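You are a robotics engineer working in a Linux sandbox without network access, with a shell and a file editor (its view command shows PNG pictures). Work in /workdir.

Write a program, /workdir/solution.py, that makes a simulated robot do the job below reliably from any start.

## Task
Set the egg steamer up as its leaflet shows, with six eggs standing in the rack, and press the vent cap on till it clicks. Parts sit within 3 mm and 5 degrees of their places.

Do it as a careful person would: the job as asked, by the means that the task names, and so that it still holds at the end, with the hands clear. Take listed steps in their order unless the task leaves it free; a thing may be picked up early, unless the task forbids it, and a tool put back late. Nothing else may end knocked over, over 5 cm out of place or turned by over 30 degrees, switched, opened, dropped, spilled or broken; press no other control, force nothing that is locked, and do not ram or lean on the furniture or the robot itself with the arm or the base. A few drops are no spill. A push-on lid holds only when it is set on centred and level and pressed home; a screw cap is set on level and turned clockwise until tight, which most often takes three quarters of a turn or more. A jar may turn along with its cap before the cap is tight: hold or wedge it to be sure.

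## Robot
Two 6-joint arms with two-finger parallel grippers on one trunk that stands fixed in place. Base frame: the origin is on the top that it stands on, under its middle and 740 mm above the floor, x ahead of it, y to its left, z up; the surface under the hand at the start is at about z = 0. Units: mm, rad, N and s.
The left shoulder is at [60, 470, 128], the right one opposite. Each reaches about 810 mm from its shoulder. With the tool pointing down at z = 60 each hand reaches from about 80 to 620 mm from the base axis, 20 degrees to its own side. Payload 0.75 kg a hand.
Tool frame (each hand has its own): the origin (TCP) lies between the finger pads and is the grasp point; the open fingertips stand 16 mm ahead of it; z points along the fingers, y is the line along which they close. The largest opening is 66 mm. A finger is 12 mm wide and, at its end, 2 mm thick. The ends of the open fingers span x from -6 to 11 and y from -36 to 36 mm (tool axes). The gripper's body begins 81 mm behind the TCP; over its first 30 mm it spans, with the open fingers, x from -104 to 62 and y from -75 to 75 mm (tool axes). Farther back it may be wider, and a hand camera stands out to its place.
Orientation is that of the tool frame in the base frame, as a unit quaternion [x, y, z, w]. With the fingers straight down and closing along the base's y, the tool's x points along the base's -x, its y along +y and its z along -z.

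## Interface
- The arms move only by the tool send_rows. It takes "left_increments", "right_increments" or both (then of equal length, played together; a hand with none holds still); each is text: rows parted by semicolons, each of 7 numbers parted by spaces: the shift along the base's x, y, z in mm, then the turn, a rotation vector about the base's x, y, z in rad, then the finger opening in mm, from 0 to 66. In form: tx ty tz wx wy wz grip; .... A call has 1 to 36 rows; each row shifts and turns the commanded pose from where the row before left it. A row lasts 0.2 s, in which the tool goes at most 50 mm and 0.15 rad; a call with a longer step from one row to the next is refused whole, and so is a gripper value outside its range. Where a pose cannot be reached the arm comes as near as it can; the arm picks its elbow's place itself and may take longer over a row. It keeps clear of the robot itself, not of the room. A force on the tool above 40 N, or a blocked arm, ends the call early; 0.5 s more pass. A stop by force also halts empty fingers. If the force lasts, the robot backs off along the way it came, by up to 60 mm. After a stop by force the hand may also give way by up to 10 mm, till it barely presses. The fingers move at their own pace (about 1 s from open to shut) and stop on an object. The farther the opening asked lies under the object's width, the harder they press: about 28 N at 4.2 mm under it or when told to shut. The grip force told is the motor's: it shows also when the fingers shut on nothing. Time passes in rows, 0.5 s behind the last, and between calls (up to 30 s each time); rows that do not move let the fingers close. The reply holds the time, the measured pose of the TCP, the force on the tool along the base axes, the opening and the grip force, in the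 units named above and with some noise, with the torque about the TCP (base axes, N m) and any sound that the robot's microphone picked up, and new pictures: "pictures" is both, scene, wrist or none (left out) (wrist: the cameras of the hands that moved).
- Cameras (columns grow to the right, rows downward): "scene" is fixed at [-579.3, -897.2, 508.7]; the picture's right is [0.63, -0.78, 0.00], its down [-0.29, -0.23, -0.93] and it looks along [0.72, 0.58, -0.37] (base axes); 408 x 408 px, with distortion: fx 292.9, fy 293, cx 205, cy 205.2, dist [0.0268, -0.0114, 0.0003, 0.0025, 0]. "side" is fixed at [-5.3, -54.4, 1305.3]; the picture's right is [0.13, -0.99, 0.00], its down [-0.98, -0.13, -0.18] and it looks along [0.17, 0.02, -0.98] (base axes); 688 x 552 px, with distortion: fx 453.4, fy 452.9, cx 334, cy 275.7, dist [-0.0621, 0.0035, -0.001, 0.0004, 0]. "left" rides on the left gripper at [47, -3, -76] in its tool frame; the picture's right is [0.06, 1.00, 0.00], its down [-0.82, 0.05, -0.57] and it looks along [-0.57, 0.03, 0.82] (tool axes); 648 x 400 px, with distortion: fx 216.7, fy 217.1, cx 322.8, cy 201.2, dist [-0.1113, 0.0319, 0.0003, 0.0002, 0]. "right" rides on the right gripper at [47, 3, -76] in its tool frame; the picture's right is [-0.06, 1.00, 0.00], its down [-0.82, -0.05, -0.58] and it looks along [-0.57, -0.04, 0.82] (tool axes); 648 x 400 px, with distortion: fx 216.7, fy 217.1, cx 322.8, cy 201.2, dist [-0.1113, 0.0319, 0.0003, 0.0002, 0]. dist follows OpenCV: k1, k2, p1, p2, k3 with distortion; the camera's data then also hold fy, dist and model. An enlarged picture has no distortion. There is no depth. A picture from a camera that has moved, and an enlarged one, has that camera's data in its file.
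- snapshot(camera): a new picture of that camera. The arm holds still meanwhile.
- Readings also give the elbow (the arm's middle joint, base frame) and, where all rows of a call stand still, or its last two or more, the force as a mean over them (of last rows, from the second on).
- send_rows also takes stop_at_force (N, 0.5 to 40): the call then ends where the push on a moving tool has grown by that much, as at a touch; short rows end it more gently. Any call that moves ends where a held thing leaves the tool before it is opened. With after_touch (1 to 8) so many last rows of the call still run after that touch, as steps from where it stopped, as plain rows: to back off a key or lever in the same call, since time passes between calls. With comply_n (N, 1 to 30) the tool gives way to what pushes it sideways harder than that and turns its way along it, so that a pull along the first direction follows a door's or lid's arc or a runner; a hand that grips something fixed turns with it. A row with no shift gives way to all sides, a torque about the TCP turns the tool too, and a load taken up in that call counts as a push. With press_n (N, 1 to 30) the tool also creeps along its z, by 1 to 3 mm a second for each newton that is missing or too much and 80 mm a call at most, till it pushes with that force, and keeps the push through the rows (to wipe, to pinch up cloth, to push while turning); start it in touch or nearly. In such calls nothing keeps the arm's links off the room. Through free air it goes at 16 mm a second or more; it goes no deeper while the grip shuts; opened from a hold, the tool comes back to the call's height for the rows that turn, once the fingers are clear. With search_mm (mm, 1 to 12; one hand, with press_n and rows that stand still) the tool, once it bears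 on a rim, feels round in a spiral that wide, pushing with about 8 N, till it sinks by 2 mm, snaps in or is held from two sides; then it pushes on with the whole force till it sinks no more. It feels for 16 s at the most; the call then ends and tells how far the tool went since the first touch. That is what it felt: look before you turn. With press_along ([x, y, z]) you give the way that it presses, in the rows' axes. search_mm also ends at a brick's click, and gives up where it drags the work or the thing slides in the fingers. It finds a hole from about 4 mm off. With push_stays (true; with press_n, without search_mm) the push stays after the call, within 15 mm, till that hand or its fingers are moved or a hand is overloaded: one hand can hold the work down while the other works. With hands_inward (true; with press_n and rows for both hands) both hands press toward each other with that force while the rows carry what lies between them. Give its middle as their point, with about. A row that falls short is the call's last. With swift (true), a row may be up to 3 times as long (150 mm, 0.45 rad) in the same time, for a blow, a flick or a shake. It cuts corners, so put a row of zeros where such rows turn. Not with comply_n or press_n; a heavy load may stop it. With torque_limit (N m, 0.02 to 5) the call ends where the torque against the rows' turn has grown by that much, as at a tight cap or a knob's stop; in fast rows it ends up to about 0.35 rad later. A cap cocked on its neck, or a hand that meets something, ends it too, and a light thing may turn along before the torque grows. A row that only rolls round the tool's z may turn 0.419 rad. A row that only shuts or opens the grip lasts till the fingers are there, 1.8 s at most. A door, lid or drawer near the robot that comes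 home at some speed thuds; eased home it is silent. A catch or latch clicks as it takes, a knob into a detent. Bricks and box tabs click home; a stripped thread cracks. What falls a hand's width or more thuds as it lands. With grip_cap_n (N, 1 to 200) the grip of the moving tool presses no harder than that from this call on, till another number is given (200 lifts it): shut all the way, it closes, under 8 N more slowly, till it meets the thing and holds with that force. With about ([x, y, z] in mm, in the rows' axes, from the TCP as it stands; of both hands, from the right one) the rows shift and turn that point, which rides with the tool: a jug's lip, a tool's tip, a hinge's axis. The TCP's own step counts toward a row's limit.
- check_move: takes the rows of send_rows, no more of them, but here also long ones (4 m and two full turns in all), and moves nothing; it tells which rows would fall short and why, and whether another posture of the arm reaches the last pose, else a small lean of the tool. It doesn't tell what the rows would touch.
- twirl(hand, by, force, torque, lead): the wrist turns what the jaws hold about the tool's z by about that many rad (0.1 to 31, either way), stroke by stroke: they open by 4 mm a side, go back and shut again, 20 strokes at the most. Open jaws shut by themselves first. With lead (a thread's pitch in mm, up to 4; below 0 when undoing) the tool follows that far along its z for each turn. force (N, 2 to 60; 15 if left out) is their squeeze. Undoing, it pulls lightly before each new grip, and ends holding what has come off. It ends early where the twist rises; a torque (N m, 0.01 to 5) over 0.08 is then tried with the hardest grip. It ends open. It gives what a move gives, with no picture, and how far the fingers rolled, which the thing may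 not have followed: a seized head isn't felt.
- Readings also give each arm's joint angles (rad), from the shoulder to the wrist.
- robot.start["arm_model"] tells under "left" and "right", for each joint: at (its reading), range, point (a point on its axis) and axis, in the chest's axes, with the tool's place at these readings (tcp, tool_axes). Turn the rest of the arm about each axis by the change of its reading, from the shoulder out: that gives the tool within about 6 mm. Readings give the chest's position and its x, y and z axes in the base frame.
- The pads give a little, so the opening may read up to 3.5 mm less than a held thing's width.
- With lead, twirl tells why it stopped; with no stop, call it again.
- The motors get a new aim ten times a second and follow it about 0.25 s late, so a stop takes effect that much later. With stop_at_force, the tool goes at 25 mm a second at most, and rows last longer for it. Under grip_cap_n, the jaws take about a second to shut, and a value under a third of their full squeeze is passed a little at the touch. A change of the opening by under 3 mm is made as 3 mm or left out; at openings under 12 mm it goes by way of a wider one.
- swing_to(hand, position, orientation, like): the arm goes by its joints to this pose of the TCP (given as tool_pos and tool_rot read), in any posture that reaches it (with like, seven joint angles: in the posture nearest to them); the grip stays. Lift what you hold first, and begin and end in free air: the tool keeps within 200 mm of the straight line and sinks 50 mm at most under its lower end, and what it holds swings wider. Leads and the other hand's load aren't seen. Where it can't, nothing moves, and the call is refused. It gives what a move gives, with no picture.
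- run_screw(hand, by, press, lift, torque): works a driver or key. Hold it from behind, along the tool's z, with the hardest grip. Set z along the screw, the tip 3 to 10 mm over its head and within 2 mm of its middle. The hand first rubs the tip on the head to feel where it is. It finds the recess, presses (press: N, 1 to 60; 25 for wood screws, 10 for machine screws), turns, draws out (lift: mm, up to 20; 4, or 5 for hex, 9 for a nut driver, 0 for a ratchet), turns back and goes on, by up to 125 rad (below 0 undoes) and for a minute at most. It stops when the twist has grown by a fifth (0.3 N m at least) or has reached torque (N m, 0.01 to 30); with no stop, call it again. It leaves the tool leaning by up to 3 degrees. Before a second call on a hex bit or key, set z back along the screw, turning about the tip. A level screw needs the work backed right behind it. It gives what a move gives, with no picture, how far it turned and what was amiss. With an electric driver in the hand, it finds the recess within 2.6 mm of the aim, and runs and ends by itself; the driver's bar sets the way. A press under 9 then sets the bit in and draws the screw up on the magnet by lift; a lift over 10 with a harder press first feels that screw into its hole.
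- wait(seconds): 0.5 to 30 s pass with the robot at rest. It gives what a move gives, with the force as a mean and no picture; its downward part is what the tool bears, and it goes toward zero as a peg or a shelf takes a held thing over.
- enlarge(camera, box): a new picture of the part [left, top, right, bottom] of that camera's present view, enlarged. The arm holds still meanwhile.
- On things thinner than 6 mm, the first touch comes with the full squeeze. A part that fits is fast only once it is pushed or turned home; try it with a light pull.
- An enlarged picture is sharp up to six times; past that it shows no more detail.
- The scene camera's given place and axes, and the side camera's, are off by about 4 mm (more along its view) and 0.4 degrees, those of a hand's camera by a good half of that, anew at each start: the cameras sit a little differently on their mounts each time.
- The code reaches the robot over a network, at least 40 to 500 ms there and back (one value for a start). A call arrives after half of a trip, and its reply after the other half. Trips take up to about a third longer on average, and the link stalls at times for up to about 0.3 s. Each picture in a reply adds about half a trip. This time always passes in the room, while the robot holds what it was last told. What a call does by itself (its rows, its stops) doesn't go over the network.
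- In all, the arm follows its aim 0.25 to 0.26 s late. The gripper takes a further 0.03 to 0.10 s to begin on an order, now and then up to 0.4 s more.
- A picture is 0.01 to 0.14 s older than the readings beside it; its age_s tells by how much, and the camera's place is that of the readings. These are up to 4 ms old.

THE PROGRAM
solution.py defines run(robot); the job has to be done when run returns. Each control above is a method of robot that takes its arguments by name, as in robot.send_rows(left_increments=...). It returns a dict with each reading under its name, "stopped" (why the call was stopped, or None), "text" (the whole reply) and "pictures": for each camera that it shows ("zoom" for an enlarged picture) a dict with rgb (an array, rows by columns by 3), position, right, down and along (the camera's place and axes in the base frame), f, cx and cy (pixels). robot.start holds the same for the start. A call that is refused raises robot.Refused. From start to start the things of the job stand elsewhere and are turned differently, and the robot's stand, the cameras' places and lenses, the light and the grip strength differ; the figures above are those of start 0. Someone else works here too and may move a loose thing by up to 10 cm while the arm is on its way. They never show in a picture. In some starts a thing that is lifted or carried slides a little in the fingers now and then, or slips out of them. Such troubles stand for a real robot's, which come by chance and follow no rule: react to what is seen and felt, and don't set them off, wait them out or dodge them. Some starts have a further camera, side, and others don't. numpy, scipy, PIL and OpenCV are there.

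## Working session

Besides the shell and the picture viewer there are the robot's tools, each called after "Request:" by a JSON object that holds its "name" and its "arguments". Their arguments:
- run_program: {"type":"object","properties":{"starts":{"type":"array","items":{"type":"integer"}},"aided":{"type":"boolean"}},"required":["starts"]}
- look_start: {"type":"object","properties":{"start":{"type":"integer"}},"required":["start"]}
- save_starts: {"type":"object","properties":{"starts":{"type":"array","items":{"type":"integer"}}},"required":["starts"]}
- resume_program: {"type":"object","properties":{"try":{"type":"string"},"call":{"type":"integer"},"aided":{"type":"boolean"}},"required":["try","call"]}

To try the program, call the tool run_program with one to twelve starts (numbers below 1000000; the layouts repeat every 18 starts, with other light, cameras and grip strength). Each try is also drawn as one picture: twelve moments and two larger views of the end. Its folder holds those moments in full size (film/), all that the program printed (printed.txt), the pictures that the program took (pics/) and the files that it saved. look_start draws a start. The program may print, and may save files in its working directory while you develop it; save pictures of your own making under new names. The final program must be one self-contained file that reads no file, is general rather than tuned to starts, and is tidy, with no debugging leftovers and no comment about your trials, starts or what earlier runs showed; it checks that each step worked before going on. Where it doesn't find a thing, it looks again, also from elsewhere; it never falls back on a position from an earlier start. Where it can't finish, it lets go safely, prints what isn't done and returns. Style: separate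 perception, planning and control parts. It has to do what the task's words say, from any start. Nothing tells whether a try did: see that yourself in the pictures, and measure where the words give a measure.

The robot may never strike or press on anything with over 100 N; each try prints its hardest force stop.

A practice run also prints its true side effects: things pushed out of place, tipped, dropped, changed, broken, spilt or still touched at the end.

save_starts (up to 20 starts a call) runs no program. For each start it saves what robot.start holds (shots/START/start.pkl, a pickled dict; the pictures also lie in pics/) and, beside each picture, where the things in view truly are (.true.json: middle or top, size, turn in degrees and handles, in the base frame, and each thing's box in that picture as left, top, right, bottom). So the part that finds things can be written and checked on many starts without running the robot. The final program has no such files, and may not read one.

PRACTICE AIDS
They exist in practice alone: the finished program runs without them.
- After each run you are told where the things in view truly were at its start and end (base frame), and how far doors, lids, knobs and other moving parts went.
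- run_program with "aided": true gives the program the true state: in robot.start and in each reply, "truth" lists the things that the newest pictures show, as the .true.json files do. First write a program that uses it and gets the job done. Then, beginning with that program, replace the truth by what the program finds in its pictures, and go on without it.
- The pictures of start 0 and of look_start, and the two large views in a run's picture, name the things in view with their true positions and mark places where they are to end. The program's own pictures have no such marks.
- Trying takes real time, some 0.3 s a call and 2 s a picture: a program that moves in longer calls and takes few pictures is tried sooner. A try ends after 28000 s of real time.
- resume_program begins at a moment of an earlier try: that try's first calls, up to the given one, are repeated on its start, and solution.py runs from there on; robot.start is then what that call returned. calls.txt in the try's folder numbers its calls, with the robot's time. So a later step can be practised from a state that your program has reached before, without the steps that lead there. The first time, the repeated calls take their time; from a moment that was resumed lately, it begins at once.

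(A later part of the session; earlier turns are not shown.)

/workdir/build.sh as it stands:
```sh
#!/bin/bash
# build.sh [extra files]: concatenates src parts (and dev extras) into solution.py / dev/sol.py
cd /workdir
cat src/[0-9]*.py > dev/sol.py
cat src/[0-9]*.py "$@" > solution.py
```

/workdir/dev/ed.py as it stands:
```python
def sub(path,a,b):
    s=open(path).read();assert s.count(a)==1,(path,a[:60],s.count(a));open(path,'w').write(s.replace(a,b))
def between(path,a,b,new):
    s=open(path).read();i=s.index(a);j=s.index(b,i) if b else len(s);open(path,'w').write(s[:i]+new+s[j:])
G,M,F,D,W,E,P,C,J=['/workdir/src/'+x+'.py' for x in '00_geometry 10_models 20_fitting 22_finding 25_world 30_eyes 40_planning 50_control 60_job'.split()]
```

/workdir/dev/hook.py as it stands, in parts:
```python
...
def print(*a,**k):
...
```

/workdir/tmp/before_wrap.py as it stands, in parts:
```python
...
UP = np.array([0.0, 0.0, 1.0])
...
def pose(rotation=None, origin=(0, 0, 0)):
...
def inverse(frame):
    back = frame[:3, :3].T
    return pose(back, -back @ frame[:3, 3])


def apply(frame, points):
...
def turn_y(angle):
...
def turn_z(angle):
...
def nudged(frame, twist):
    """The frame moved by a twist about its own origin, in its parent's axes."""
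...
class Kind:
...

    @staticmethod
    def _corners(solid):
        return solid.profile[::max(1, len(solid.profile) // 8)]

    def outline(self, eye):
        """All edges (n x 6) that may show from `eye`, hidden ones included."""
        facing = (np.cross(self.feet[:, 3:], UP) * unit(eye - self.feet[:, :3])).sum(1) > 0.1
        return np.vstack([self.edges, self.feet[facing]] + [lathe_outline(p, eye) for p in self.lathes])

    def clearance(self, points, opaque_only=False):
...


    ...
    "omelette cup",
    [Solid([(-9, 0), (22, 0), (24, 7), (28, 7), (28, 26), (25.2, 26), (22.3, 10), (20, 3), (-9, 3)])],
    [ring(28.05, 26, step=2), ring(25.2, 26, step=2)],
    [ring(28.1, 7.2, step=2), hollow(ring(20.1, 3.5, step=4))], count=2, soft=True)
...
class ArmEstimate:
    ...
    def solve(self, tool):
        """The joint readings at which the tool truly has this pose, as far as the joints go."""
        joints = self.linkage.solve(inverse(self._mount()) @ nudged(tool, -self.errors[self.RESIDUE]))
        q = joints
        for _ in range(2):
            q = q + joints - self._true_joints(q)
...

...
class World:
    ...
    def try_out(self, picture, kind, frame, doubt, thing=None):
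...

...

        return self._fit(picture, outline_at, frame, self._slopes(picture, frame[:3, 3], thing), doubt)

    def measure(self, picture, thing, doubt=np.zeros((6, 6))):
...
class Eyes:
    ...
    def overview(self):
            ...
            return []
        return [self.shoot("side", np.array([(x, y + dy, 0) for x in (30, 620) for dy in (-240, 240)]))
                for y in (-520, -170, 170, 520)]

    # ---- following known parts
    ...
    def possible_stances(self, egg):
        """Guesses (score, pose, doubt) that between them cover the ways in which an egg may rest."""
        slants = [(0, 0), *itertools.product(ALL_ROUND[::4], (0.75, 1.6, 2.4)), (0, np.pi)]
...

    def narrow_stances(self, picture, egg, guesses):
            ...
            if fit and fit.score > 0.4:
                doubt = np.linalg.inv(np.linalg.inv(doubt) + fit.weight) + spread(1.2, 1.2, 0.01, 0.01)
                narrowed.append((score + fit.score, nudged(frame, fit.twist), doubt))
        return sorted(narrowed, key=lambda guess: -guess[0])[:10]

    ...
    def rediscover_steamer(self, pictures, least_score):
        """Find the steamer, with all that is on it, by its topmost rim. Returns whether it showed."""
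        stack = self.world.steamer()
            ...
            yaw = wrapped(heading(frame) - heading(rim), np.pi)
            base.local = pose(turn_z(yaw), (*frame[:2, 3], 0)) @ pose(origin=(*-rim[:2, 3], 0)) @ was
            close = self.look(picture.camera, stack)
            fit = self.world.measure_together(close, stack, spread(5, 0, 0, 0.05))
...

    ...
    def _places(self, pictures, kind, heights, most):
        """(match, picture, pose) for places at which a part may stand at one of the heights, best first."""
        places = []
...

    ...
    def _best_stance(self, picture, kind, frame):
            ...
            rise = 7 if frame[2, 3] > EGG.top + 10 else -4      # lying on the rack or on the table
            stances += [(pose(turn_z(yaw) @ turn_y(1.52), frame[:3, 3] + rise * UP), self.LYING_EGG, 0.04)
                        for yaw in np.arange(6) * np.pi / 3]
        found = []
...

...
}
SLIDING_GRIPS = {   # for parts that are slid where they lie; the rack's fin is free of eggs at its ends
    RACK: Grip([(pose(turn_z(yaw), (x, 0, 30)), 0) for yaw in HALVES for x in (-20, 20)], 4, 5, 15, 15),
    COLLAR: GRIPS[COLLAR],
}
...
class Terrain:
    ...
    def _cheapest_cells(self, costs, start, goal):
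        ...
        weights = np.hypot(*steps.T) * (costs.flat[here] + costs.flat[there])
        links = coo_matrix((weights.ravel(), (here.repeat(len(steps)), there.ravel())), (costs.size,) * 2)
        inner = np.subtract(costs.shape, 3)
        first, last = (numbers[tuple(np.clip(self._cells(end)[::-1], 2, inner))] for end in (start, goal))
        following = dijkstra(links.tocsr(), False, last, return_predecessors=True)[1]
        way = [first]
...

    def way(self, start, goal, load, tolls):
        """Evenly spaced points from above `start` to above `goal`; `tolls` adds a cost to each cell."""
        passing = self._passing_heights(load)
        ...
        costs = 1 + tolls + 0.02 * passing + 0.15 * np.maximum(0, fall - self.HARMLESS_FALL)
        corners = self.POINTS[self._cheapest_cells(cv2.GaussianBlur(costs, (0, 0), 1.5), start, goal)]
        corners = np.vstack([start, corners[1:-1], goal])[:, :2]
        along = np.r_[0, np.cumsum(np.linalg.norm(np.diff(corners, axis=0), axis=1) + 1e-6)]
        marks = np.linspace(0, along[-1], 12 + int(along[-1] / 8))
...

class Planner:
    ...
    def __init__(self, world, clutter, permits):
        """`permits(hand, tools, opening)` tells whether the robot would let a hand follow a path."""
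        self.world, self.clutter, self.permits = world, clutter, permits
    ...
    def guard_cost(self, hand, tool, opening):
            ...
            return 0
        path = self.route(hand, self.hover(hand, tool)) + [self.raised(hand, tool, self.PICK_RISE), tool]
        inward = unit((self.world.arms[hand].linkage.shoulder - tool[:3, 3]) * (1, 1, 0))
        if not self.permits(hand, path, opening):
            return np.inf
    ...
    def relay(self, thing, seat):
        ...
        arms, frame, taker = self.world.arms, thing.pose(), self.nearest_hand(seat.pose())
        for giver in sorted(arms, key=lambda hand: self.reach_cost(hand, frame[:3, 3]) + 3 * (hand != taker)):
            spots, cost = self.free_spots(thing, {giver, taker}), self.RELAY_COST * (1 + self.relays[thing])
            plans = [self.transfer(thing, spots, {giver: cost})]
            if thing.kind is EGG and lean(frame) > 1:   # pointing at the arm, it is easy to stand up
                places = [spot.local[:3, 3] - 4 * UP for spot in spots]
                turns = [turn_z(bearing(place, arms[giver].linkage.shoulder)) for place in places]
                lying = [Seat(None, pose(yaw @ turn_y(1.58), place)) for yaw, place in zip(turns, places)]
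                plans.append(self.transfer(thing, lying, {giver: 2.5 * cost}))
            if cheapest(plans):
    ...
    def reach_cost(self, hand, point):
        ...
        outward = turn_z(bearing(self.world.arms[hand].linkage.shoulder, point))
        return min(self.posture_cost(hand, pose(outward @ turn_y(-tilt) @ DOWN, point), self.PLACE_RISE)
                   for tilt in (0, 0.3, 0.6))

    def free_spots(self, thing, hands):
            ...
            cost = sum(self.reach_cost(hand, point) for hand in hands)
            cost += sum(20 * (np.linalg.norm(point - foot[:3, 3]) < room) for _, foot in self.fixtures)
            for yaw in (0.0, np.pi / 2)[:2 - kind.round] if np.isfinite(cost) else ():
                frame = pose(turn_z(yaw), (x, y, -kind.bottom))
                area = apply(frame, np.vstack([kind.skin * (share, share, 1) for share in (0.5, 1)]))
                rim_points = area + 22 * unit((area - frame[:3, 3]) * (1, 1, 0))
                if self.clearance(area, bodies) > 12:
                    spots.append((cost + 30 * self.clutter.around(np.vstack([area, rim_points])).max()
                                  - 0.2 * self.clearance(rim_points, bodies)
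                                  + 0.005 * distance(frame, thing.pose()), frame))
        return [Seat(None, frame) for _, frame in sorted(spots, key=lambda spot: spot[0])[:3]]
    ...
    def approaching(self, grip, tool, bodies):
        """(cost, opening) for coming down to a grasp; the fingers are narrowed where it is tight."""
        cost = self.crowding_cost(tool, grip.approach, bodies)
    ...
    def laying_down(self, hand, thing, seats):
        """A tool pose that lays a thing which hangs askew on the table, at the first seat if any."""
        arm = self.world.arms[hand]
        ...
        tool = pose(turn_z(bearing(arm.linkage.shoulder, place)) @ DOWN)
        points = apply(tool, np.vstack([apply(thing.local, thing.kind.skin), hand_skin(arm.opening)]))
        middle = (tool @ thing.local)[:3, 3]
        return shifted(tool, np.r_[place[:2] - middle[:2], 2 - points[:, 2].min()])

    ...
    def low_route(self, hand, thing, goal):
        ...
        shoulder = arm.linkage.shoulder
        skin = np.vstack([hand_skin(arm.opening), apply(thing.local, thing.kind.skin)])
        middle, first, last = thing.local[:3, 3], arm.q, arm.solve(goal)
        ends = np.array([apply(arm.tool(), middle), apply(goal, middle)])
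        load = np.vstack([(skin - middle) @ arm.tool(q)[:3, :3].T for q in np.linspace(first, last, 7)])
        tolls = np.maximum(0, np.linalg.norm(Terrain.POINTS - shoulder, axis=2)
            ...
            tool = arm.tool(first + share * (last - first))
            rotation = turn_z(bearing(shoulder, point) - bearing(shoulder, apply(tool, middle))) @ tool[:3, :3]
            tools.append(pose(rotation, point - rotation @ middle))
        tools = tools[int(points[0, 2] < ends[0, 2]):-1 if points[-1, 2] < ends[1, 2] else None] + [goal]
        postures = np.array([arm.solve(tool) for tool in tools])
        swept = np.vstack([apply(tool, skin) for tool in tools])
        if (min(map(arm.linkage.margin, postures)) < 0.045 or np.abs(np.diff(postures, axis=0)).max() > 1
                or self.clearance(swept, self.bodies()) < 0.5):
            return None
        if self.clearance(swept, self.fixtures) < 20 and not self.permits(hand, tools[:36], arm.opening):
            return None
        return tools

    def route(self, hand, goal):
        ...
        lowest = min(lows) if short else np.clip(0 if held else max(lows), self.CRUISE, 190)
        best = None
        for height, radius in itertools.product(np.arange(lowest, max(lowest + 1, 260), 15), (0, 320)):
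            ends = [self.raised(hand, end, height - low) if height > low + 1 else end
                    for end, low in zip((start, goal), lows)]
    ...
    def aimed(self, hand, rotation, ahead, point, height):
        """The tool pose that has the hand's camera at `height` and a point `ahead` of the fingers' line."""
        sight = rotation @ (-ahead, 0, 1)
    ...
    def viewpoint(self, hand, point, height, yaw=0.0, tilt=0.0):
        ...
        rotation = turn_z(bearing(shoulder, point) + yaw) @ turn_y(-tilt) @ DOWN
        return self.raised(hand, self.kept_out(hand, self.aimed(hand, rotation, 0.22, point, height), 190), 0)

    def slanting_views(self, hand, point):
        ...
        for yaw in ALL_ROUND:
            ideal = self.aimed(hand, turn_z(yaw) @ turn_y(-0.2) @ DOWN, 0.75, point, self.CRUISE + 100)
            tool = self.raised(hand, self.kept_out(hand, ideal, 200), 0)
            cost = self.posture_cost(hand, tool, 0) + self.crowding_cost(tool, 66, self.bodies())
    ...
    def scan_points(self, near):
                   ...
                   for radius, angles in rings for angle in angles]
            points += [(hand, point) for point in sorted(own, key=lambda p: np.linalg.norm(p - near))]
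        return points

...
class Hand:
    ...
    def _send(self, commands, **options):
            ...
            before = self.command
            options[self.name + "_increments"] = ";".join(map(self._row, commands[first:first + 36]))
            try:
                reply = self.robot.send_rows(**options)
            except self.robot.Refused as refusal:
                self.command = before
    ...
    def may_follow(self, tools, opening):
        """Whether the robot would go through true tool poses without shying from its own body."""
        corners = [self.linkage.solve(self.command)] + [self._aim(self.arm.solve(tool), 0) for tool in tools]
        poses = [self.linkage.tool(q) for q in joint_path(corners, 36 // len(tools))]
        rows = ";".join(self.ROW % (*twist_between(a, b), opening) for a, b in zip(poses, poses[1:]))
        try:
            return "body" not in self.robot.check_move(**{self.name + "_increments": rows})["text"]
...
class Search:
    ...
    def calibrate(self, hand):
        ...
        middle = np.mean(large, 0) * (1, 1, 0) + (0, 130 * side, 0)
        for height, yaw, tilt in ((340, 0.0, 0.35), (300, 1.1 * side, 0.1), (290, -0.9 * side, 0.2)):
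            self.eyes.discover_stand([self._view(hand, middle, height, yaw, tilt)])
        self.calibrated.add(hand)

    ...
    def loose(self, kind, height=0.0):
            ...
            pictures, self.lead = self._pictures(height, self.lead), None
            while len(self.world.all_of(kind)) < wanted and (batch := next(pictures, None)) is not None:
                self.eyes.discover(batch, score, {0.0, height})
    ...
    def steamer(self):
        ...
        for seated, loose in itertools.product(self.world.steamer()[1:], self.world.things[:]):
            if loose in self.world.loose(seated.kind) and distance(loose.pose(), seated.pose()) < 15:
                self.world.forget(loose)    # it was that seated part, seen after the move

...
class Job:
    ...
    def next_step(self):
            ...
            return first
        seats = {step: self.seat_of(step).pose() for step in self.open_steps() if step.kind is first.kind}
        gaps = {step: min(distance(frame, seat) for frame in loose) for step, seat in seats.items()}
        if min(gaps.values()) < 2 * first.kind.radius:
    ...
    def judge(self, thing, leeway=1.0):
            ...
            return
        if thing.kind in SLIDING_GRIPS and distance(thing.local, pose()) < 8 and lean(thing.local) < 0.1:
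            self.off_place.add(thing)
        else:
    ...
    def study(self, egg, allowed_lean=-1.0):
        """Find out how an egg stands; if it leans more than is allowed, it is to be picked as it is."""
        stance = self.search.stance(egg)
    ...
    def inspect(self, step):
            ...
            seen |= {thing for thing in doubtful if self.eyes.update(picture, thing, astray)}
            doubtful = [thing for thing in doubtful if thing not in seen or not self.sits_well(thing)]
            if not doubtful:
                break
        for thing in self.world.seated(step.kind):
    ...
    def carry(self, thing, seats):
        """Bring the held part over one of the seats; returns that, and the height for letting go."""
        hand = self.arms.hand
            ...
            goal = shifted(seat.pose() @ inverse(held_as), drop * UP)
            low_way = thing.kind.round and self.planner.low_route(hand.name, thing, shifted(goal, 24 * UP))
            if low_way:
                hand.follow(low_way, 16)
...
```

```bash
cd /workdir/dev; cat > /tmp/e4.py <<'EOF'
from ed import *
sub(M, '''        return np.vstack([self.edges, self.feet[facing]] + [lathe_outline(p, eye) for p in self.lathes])
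''', '''        silhouettes = [lathe_outline(profile, eye) for profile in self.lathes]
        return np.vstack([self.edges, self.feet[facing], *silhouettes])
''')
sub(M, '''(28, 26), (25.2, 26), (22.3, 10), (20, 3), (-9, 3)])],''', '''(28, 26),
            (25.2, 26), (22.3, 10), (20, 3), (-9, 3)])],''')
sub(W, '''        joints = self.linkage.solve(inverse(self._mount()) @ nudged(tool, -self.errors[self.RESIDUE]))
        q = joints
''', '''        tool = inverse(self._mount()) @ nudged(tool, -self.errors[self.RESIDUE])
        q = joints = self.linkage.solve(tool)
''')
sub(W, '''        return self._fit(picture, outline_at, frame, self._slopes(picture, frame[:3, 3], thing), doubt)
''', '''        slopes = self._slopes(picture, frame[:3, 3], thing)
        return self._fit(picture, outline_at, frame, slopes, doubt)
''')
sub(E, '''        return [self.shoot("side", np.array([(x, y + dy, 0) for x in (30, 620) for dy in (-240, 240)]))
                for y in (-520, -170, 170, 520)]
''', '''        strip = np.array([(x, y, 0) for x in (30, 620) for y in (-240, 240)])
        return [self.shoot("side", strip + (0, y, 0)) for y in (-520, -170, 170, 520)]
''')
sub(E, '''Guesses (score, pose, doubt) that between them cover the ways in which an egg may rest.''',
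 '''Guesses (score, pose, doubt) that cover the ways in which an egg may rest.''')
sub(E, '''                doubt = np.linalg.inv(np.linalg.inv(doubt) + fit.weight) + spread(1.2, 1.2, 0.01, 0.01)
''', '''                doubt = np.linalg.inv(np.linalg.inv(doubt) + fit.weight)
                doubt += spread(1.2, 1.2, 0.01, 0.01)
''')
sub(E, '''Find the steamer, with all that is on it, by its topmost rim. Returns whether it showed.''',
 '''Find the steamer, with all on it, by its topmost rim. Returns whether it showed.''')
sub(E, '''            base.local = pose(turn_z(yaw), (*frame[:2, 3], 0)) @ pose(origin=(*-rim[:2, 3], 0)) @ was
''', '''            move = pose(turn_z(yaw), (*frame[:2, 3], 0)) @ pose(origin=(*-rim[:2, 3], 0))
            base.local = move @ was
''')
sub(E, '''(match, picture, pose) for places at which a part may stand at one of the heights, best first.''',
 '''(match, picture, pose) for where a part may stand at one of the heights, best first.''')
sub(E, '''            stances += [(pose(turn_z(yaw) @ turn_y(1.52), frame[:3, 3] + rise * UP), self.LYING_EGG, 0.04)
''', '''            place = frame[:3, 3] + rise * UP
            stances += [(pose(turn_z(yaw) @ turn_y(1.52), place), self.LYING_EGG, 0.04)
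''')
sub(P, '''SLIDING_GRIPS = {   # for parts that are slid where they lie; the rack's fin is free of eggs at its ends
    RACK: Grip([(pose(turn_z(yaw), (x, 0, 30)), 0) for yaw in HALVES for x in (-20, 20)], 4, 5, 15, 15),
''', '''# For parts that are slid where they lie. The rack's fin is free of eggs at its ends.
SLIDING_GRIPS = {
    RACK: Grip([(pose(turn_z(yaw), (x, 0, 30)), 0) for yaw in HALVES for x in (-20, 20)],
               4, 5, 15, 15),
''')
sub(P, '''        links = coo_matrix((weights.ravel(), (here.repeat(len(steps)), there.ravel())), (costs.size,) * 2)
''', '''        links = coo_matrix((weights.ravel(), (here.repeat(len(steps)), there.ravel())),
                           (costs.size, costs.size))
''')
sub(P, '''2, inner))] for end in (start, goal))''', '''2, inner))]
                       for end in (start, goal))''')
sub(P, '''Evenly spaced points from above `start` to above `goal`; `tolls` adds a cost to each cell.''',
 '''Evenly spaced points from above `start` to above `goal`; cells cost `tolls` extra.''')
sub(P, '''        corners = self.POINTS[self._cheapest_cells(cv2.GaussianBlur(costs, (0, 0), 1.5), start, goal)]
        corners = np.vstack([start, corners[1:-1], goal])[:, :2]
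''', '''        cells = self._cheapest_cells(cv2.GaussianBlur(costs, (0, 0), 1.5), start, goal)
        corners = np.vstack([start, self.POINTS[cells][1:-1], goal])[:, :2]
''')
sub(P, '''tells whether the robot would let a hand follow a path.''', '''tells whether the robot lets a hand follow a path.''')
sub(P, '''        path = self.route(hand, self.hover(hand, tool)) + [self.raised(hand, tool, self.PICK_RISE), tool]
''', '''        path = self.route(hand, self.hover(hand, tool))
        path += [self.raised(hand, tool, self.PICK_RISE), tool]
''')
sub(P, '''        for giver in sorted(arms, key=lambda hand: self.reach_cost(hand, frame[:3, 3]) + 3 * (hand != taker)):
            spots, cost = self.free_spots(thing, {giver, taker}), self.RELAY_COST * (1 + self.relays[thing])
            plans = [self.transfer(thing, spots, {giver: cost})]
            if thing.kind is EGG and lean(frame) > 1:   # pointing at the arm, it is easy to stand up
''', '''        efforts = {hand: self.reach_cost(hand, frame[:3, 3]) + 3 * (hand != taker) for hand in arms}
        cost = self.RELAY_COST * (1 + self.relays[thing])
        for giver in sorted(efforts, key=efforts.get):
            spots = self.free_spots(thing, {giver, taker})
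            plans = [self.transfer(thing, spots, {giver: cost})]
            if thing.kind is EGG and lean(frame) > 1:   # pointing at the arm, it is easily stood up
''')
sub(P, '''turn_y(1.58), place)) for yaw, place in zip(turns, places)]''', '''turn_y(1.58), place))
                         for yaw, place in zip(turns, places)]''')
sub(P, '''        return min(self.posture_cost(hand, pose(outward @ turn_y(-tilt) @ DOWN, point), self.PLACE_RISE)
                   for tilt in (0, 0.3, 0.6))
''', '''        tools = [pose(outward @ turn_y(-tilt) @ DOWN, point) for tilt in (0, 0.3, 0.6)]
        return min(self.posture_cost(hand, tool, self.PLACE_RISE) for tool in tools)
''')
sub(P, '''            cost += sum(20 * (np.linalg.norm(point - foot[:3, 3]) < room) for _, foot in self.fixtures)
''', '''            cost += 20 * sum(np.linalg.norm(point - foot[:3, 3]) < room
                             for _, foot in self.fixtures)
''')
sub(P, '''                area = apply(frame, np.vstack([kind.skin * (share, share, 1) for share in (0.5, 1)]))
''', '''                area = apply(frame, np.vstack([kind.skin * (0.5, 0.5, 1), kind.skin]))
''')
sub(P, '''                    spots.append((cost + 30 * self.clutter.around(np.vstack([area, rim_points])).max()
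                                  - 0.2 * self.clearance(rim_points, bodies)
''', '''                    clutter = self.clutter.around(np.vstack([area, rim_points])).max()
                    spots.append((cost + 30 * clutter - 0.2 * self.clearance(rim_points, bodies)
''')
sub(P, '''(cost, opening) for coming down to a grasp; the fingers are narrowed where it is tight.''',
 '''(cost, opening) for coming down to a grasp, with narrower fingers where it is tight.''')
sub(P, '''A tool pose that lays a thing which hangs askew on the table, at the first seat if any.''',
 '''A tool pose that lays a thing hanging askew on the table, at the first seat if any.''')
sub(P, '''        points = apply(tool, np.vstack([apply(thing.local, thing.kind.skin), hand_skin(arm.opening)]))
        middle = (tool @ thing.local)[:3, 3]
''', '''        points, middle = apply(tool, self.laden_skin(arm, thing)), (tool @ thing.local)[:3, 3]
''')
sub(P, '''        skin = np.vstack([hand_skin(arm.opening), apply(thing.local, thing.kind.skin)])
        middle, first, last''', '''        skin = self.laden_skin(arm, thing)
        middle, first, last''')
sub(P, '''    @staticmethod
    def clearance(points, bodies):''', '''    @staticmethod
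    def laden_skin(arm, thing):
        """Points on a hand and on the thing that it holds, in the tool frame."""
        return np.vstack([hand_skin(arm.opening), apply(thing.local, thing.kind.skin)])

    @staticmethod
    def clearance(points, bodies):''')
sub(P, '''[:3, :3].T for q in np.linspace(first, last, 7)])''', '''[:3, :3].T
                          for q in np.linspace(first, last, 7)])''')
sub(P, '''            rotation = turn_z(bearing(shoulder, point) - bearing(shoulder, apply(tool, middle))) @ tool[:3, :3]
''', '''            swing = bearing(shoulder, point) - bearing(shoulder, apply(tool, middle))
            rotation = turn_z(swing) @ tool[:3, :3]
''')
sub(P, '''        tools = tools[int(points[0, 2] < ends[0, 2]):-1 if points[-1, 2] < ends[1, 2] else None] + [goal]
''', '''        below_start, below_goal = map(int, points[[0, -1], 2] < ends[:, 2])
        tools = tools[below_start:len(tools) - below_goal] + [goal]
''')
sub(P, '''        if (min(map(arm.linkage.margin, postures)) < 0.045 or np.abs(np.diff(postures, axis=0)).max() > 1
                or self.clearance(swept, self.bodies()) < 0.5):
            return None
        if self.clearance(swept, self.fixtures) < 20 and not self.permits(hand, tools[:36], arm.opening):
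            return None
        return tools
''', '''        if (min(map(arm.linkage.margin, postures)) < 0.045
                or np.abs(np.diff(postures, axis=0)).max() > 1
                or self.clearance(swept, self.bodies()) < 0.5):
            return None
        near_body = self.clearance(swept, self.fixtures) < 20
        return None if near_body and not self.permits(hand, tools[:36], arm.opening) else tools
''')
sub(P, '''        best = None
        for height, radius in itertools.product(np.arange(lowest, max(lowest + 1, 260), 15), (0, 320)):
''', '''        best, heights = None, np.arange(lowest, max(lowest + 1, 260), 15)
        for height, radius in itertools.product(heights, (0, 320)):
''')
sub(P, '''The tool pose that has the hand's camera at `height` and a point `ahead` of the fingers' line.''',
 '''The tool pose with its camera at `height` and a point `ahead` of the fingers' line.''')
sub(P, '''        return self.raised(hand, self.kept_out(hand, self.aimed(hand, rotation, 0.22, point, height), 190), 0)
''', '''        ideal = self.aimed(hand, rotation, 0.22, point, height)
        return self.raised(hand, self.kept_out(hand, ideal, 190), 0)
''')
sub(P, '''            ideal = self.aimed(hand, turn_z(yaw) @ turn_y(-0.2) @ DOWN, 0.75, point, self.CRUISE + 100)
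''', '''            rotation = turn_z(yaw) @ turn_y(-0.2) @ DOWN
            ideal = self.aimed(hand, rotation, 0.75, point, self.CRUISE + 100)
''')
sub(P, '''            points += [(hand, point) for point in sorted(own, key=lambda p: np.linalg.norm(p - near))]
''', '''            own.sort(key=lambda point: np.linalg.norm(point - near))
            points += [(hand, point) for point in own]
''')
sub(C, '''            options[self.name + "_increments"] = ";".join(map(self._row, commands[first:first + 36]))
            try:
                reply = self.robot.send_rows(**options)
''', '''            rows = ";".join(map(self._row, commands[first:first + 36]))
            try:
                reply = self.robot.send_rows(**{self.name + "_increments": rows}, **options)
''')
sub(C, '''        corners = [self.linkage.solve(self.command)] + [self._aim(self.arm.solve(tool), 0) for tool in tools]
        poses = [self.linkage.tool(q) for q in joint_path(corners, 36 // len(tools))]
        rows = ";".join(self.ROW % (*twist_between(a, b), opening) for a, b in zip(poses, poses[1:]))
''', '''        aims = [self._aim(self.arm.solve(tool), 0) for tool in tools]
        path = joint_path([self.linkage.solve(self.command)] + aims, 36 // len(tools))
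        poses = [self.linkage.tool(q) for q in path]
        rows = ";".join(self.ROW % (*twist_between(a, b), opening)
                        for a, b in zip(poses, poses[1:]))
''')
sub(J, '''        for height, yaw, tilt in ((340, 0.0, 0.35), (300, 1.1 * side, 0.1), (290, -0.9 * side, 0.2)):
            self.eyes.discover_stand([self._view(hand, middle, height, yaw, tilt)])
''', '''        for height, yaw, tilt in ((340, 0.0, 0.35), (300, 1.1, 0.1), (290, -0.9, 0.2)):
            self.eyes.discover_stand([self._view(hand, middle, height, yaw * side, tilt)])
''')
sub(J, '''< wanted and (batch := next(pictures, None)) is not None:''', '''< wanted:
                batch = next(pictures, None)
                if batch is None:
                    break''')
sub(J, '''            if loose in self.world.loose(seated.kind) and distance(loose.pose(), seated.pose()) < 15:
''', '''            if (loose in self.world.loose(seated.kind)
                    and distance(loose.pose(), seated.pose()) < 15):
''')
sub(J, '''.pose() for step in self.open_steps() if step.kind is first.kind}''', '''.pose()
                 for step in self.open_steps() if step.kind is first.kind}''')
sub(J, '''        if thing.kind in SLIDING_GRIPS and distance(thing.local, pose()) < 8 and lean(thing.local) < 0.1:
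''', '''        close = distance(thing.local, pose()) < 8 and lean(thing.local) < 0.1
        if close and thing.kind in SLIDING_GRIPS:
''')
sub(J, '''Find out how an egg stands; if it leans more than is allowed, it is to be picked as it is.''',
 '''Find out how an egg stands; one that leans more than is allowed is to be picked.''')
sub(J, '''            doubtful = [thing for thing in doubtful if thing not in seen or not self.sits_well(thing)]
''', '''            doubtful = [thing for thing in doubtful
                        if not (thing in seen and self.sits_well(thing))]
''')
sub(J, '''Bring the held part over one of the seats; returns that, and the height for letting go.''',
 '''Bring the held part over one of the seats; returns it and the height for letting go.''')
sub(J, '''            low_way = thing.kind.round and self.planner.low_route(hand.name, thing, shifted(goal, 24 * UP))
''', '''            above = shifted(goal, 24 * UP)
            low_way = thing.kind.round and self.planner.low_route(hand.name, thing, above)
''')
EOF
PYTHONPATH=. python /tmp/e4.py; cd ..; ./build.sh; awk 'length($0)>100 {print substr(FILENAME,5,2)":"FNR":"$0}' src/*.py; diff tmp/before_wrap.py solution.py | grep -c '^[<>]'; cd dev; timeout 500 python simplan.py 0 10 2>&1 | tail -30 | cut -c1-150
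```

```text
165
0 e65/288 e65/280 e88/248 e88/592 e71/528 e35/176 e69/152 o145/304 o125/200 v189/376
10 e85/304 e91/352 e65/336 e65/432 e70/136 e90/368 o145/224 o125/208 v189/280
```

```bash
cd /workdir; grep -n -A16 "def loose(self, kind, height" solution.py; grep -nE "print\(|open\(|pickle|truth|DEV" solution.py; python - <<'EOF'
import importlib.util
s=importlib.util.spec_from_file_location('s','/workdir/solution.py');m=importlib.util.module_from_spec(s)
import sys;sys.modules['s']=m;s.loader.exec_module(m);print('loads',len(m.STEPS))
EOF
cp -r src tmp/src_042; cp solution.py tmp/solution_042.py
```

```text
2195:    def loose(self, kind, height=0.0):
2196-        """The loose parts of a kind; missing ones are looked for on the table and at `height`."""
2197-        wanted = kind.count if self.lead is not None else len(self.world.seated(kind)) + 1
2198-        for score in self.SCORES:
2199-            pictures, self.lead = self._pictures(height, self.lead), None
2200-            while len(self.world.all_of(kind)) < wanted:
2201-                batch = next(pictures, None)
2202-                if batch is None:
2203-                    break
2204-                self.eyes.discover(batch, score, {0.0, height})
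2205-        if not self.world.loose(kind):
2206-            raise GiveUp("no %s was found" % kind.name)
2207-        return self.world.loose(kind)
2208-
2209-    def steamer(self):
2210-        """Find the steamer again after it may have been moved."""
2211-        lead = self.world.all_of(BASE)[0].pose()[:3, 3]
2566:                print("Trying again, as %s." % mishap)
2585:        print("The steamer is set up and its vent cap has clicked.")
2588:        print("Stopped, as %s. Not done: %s." % (reason, ", ".join(missing)))
loads 14
```

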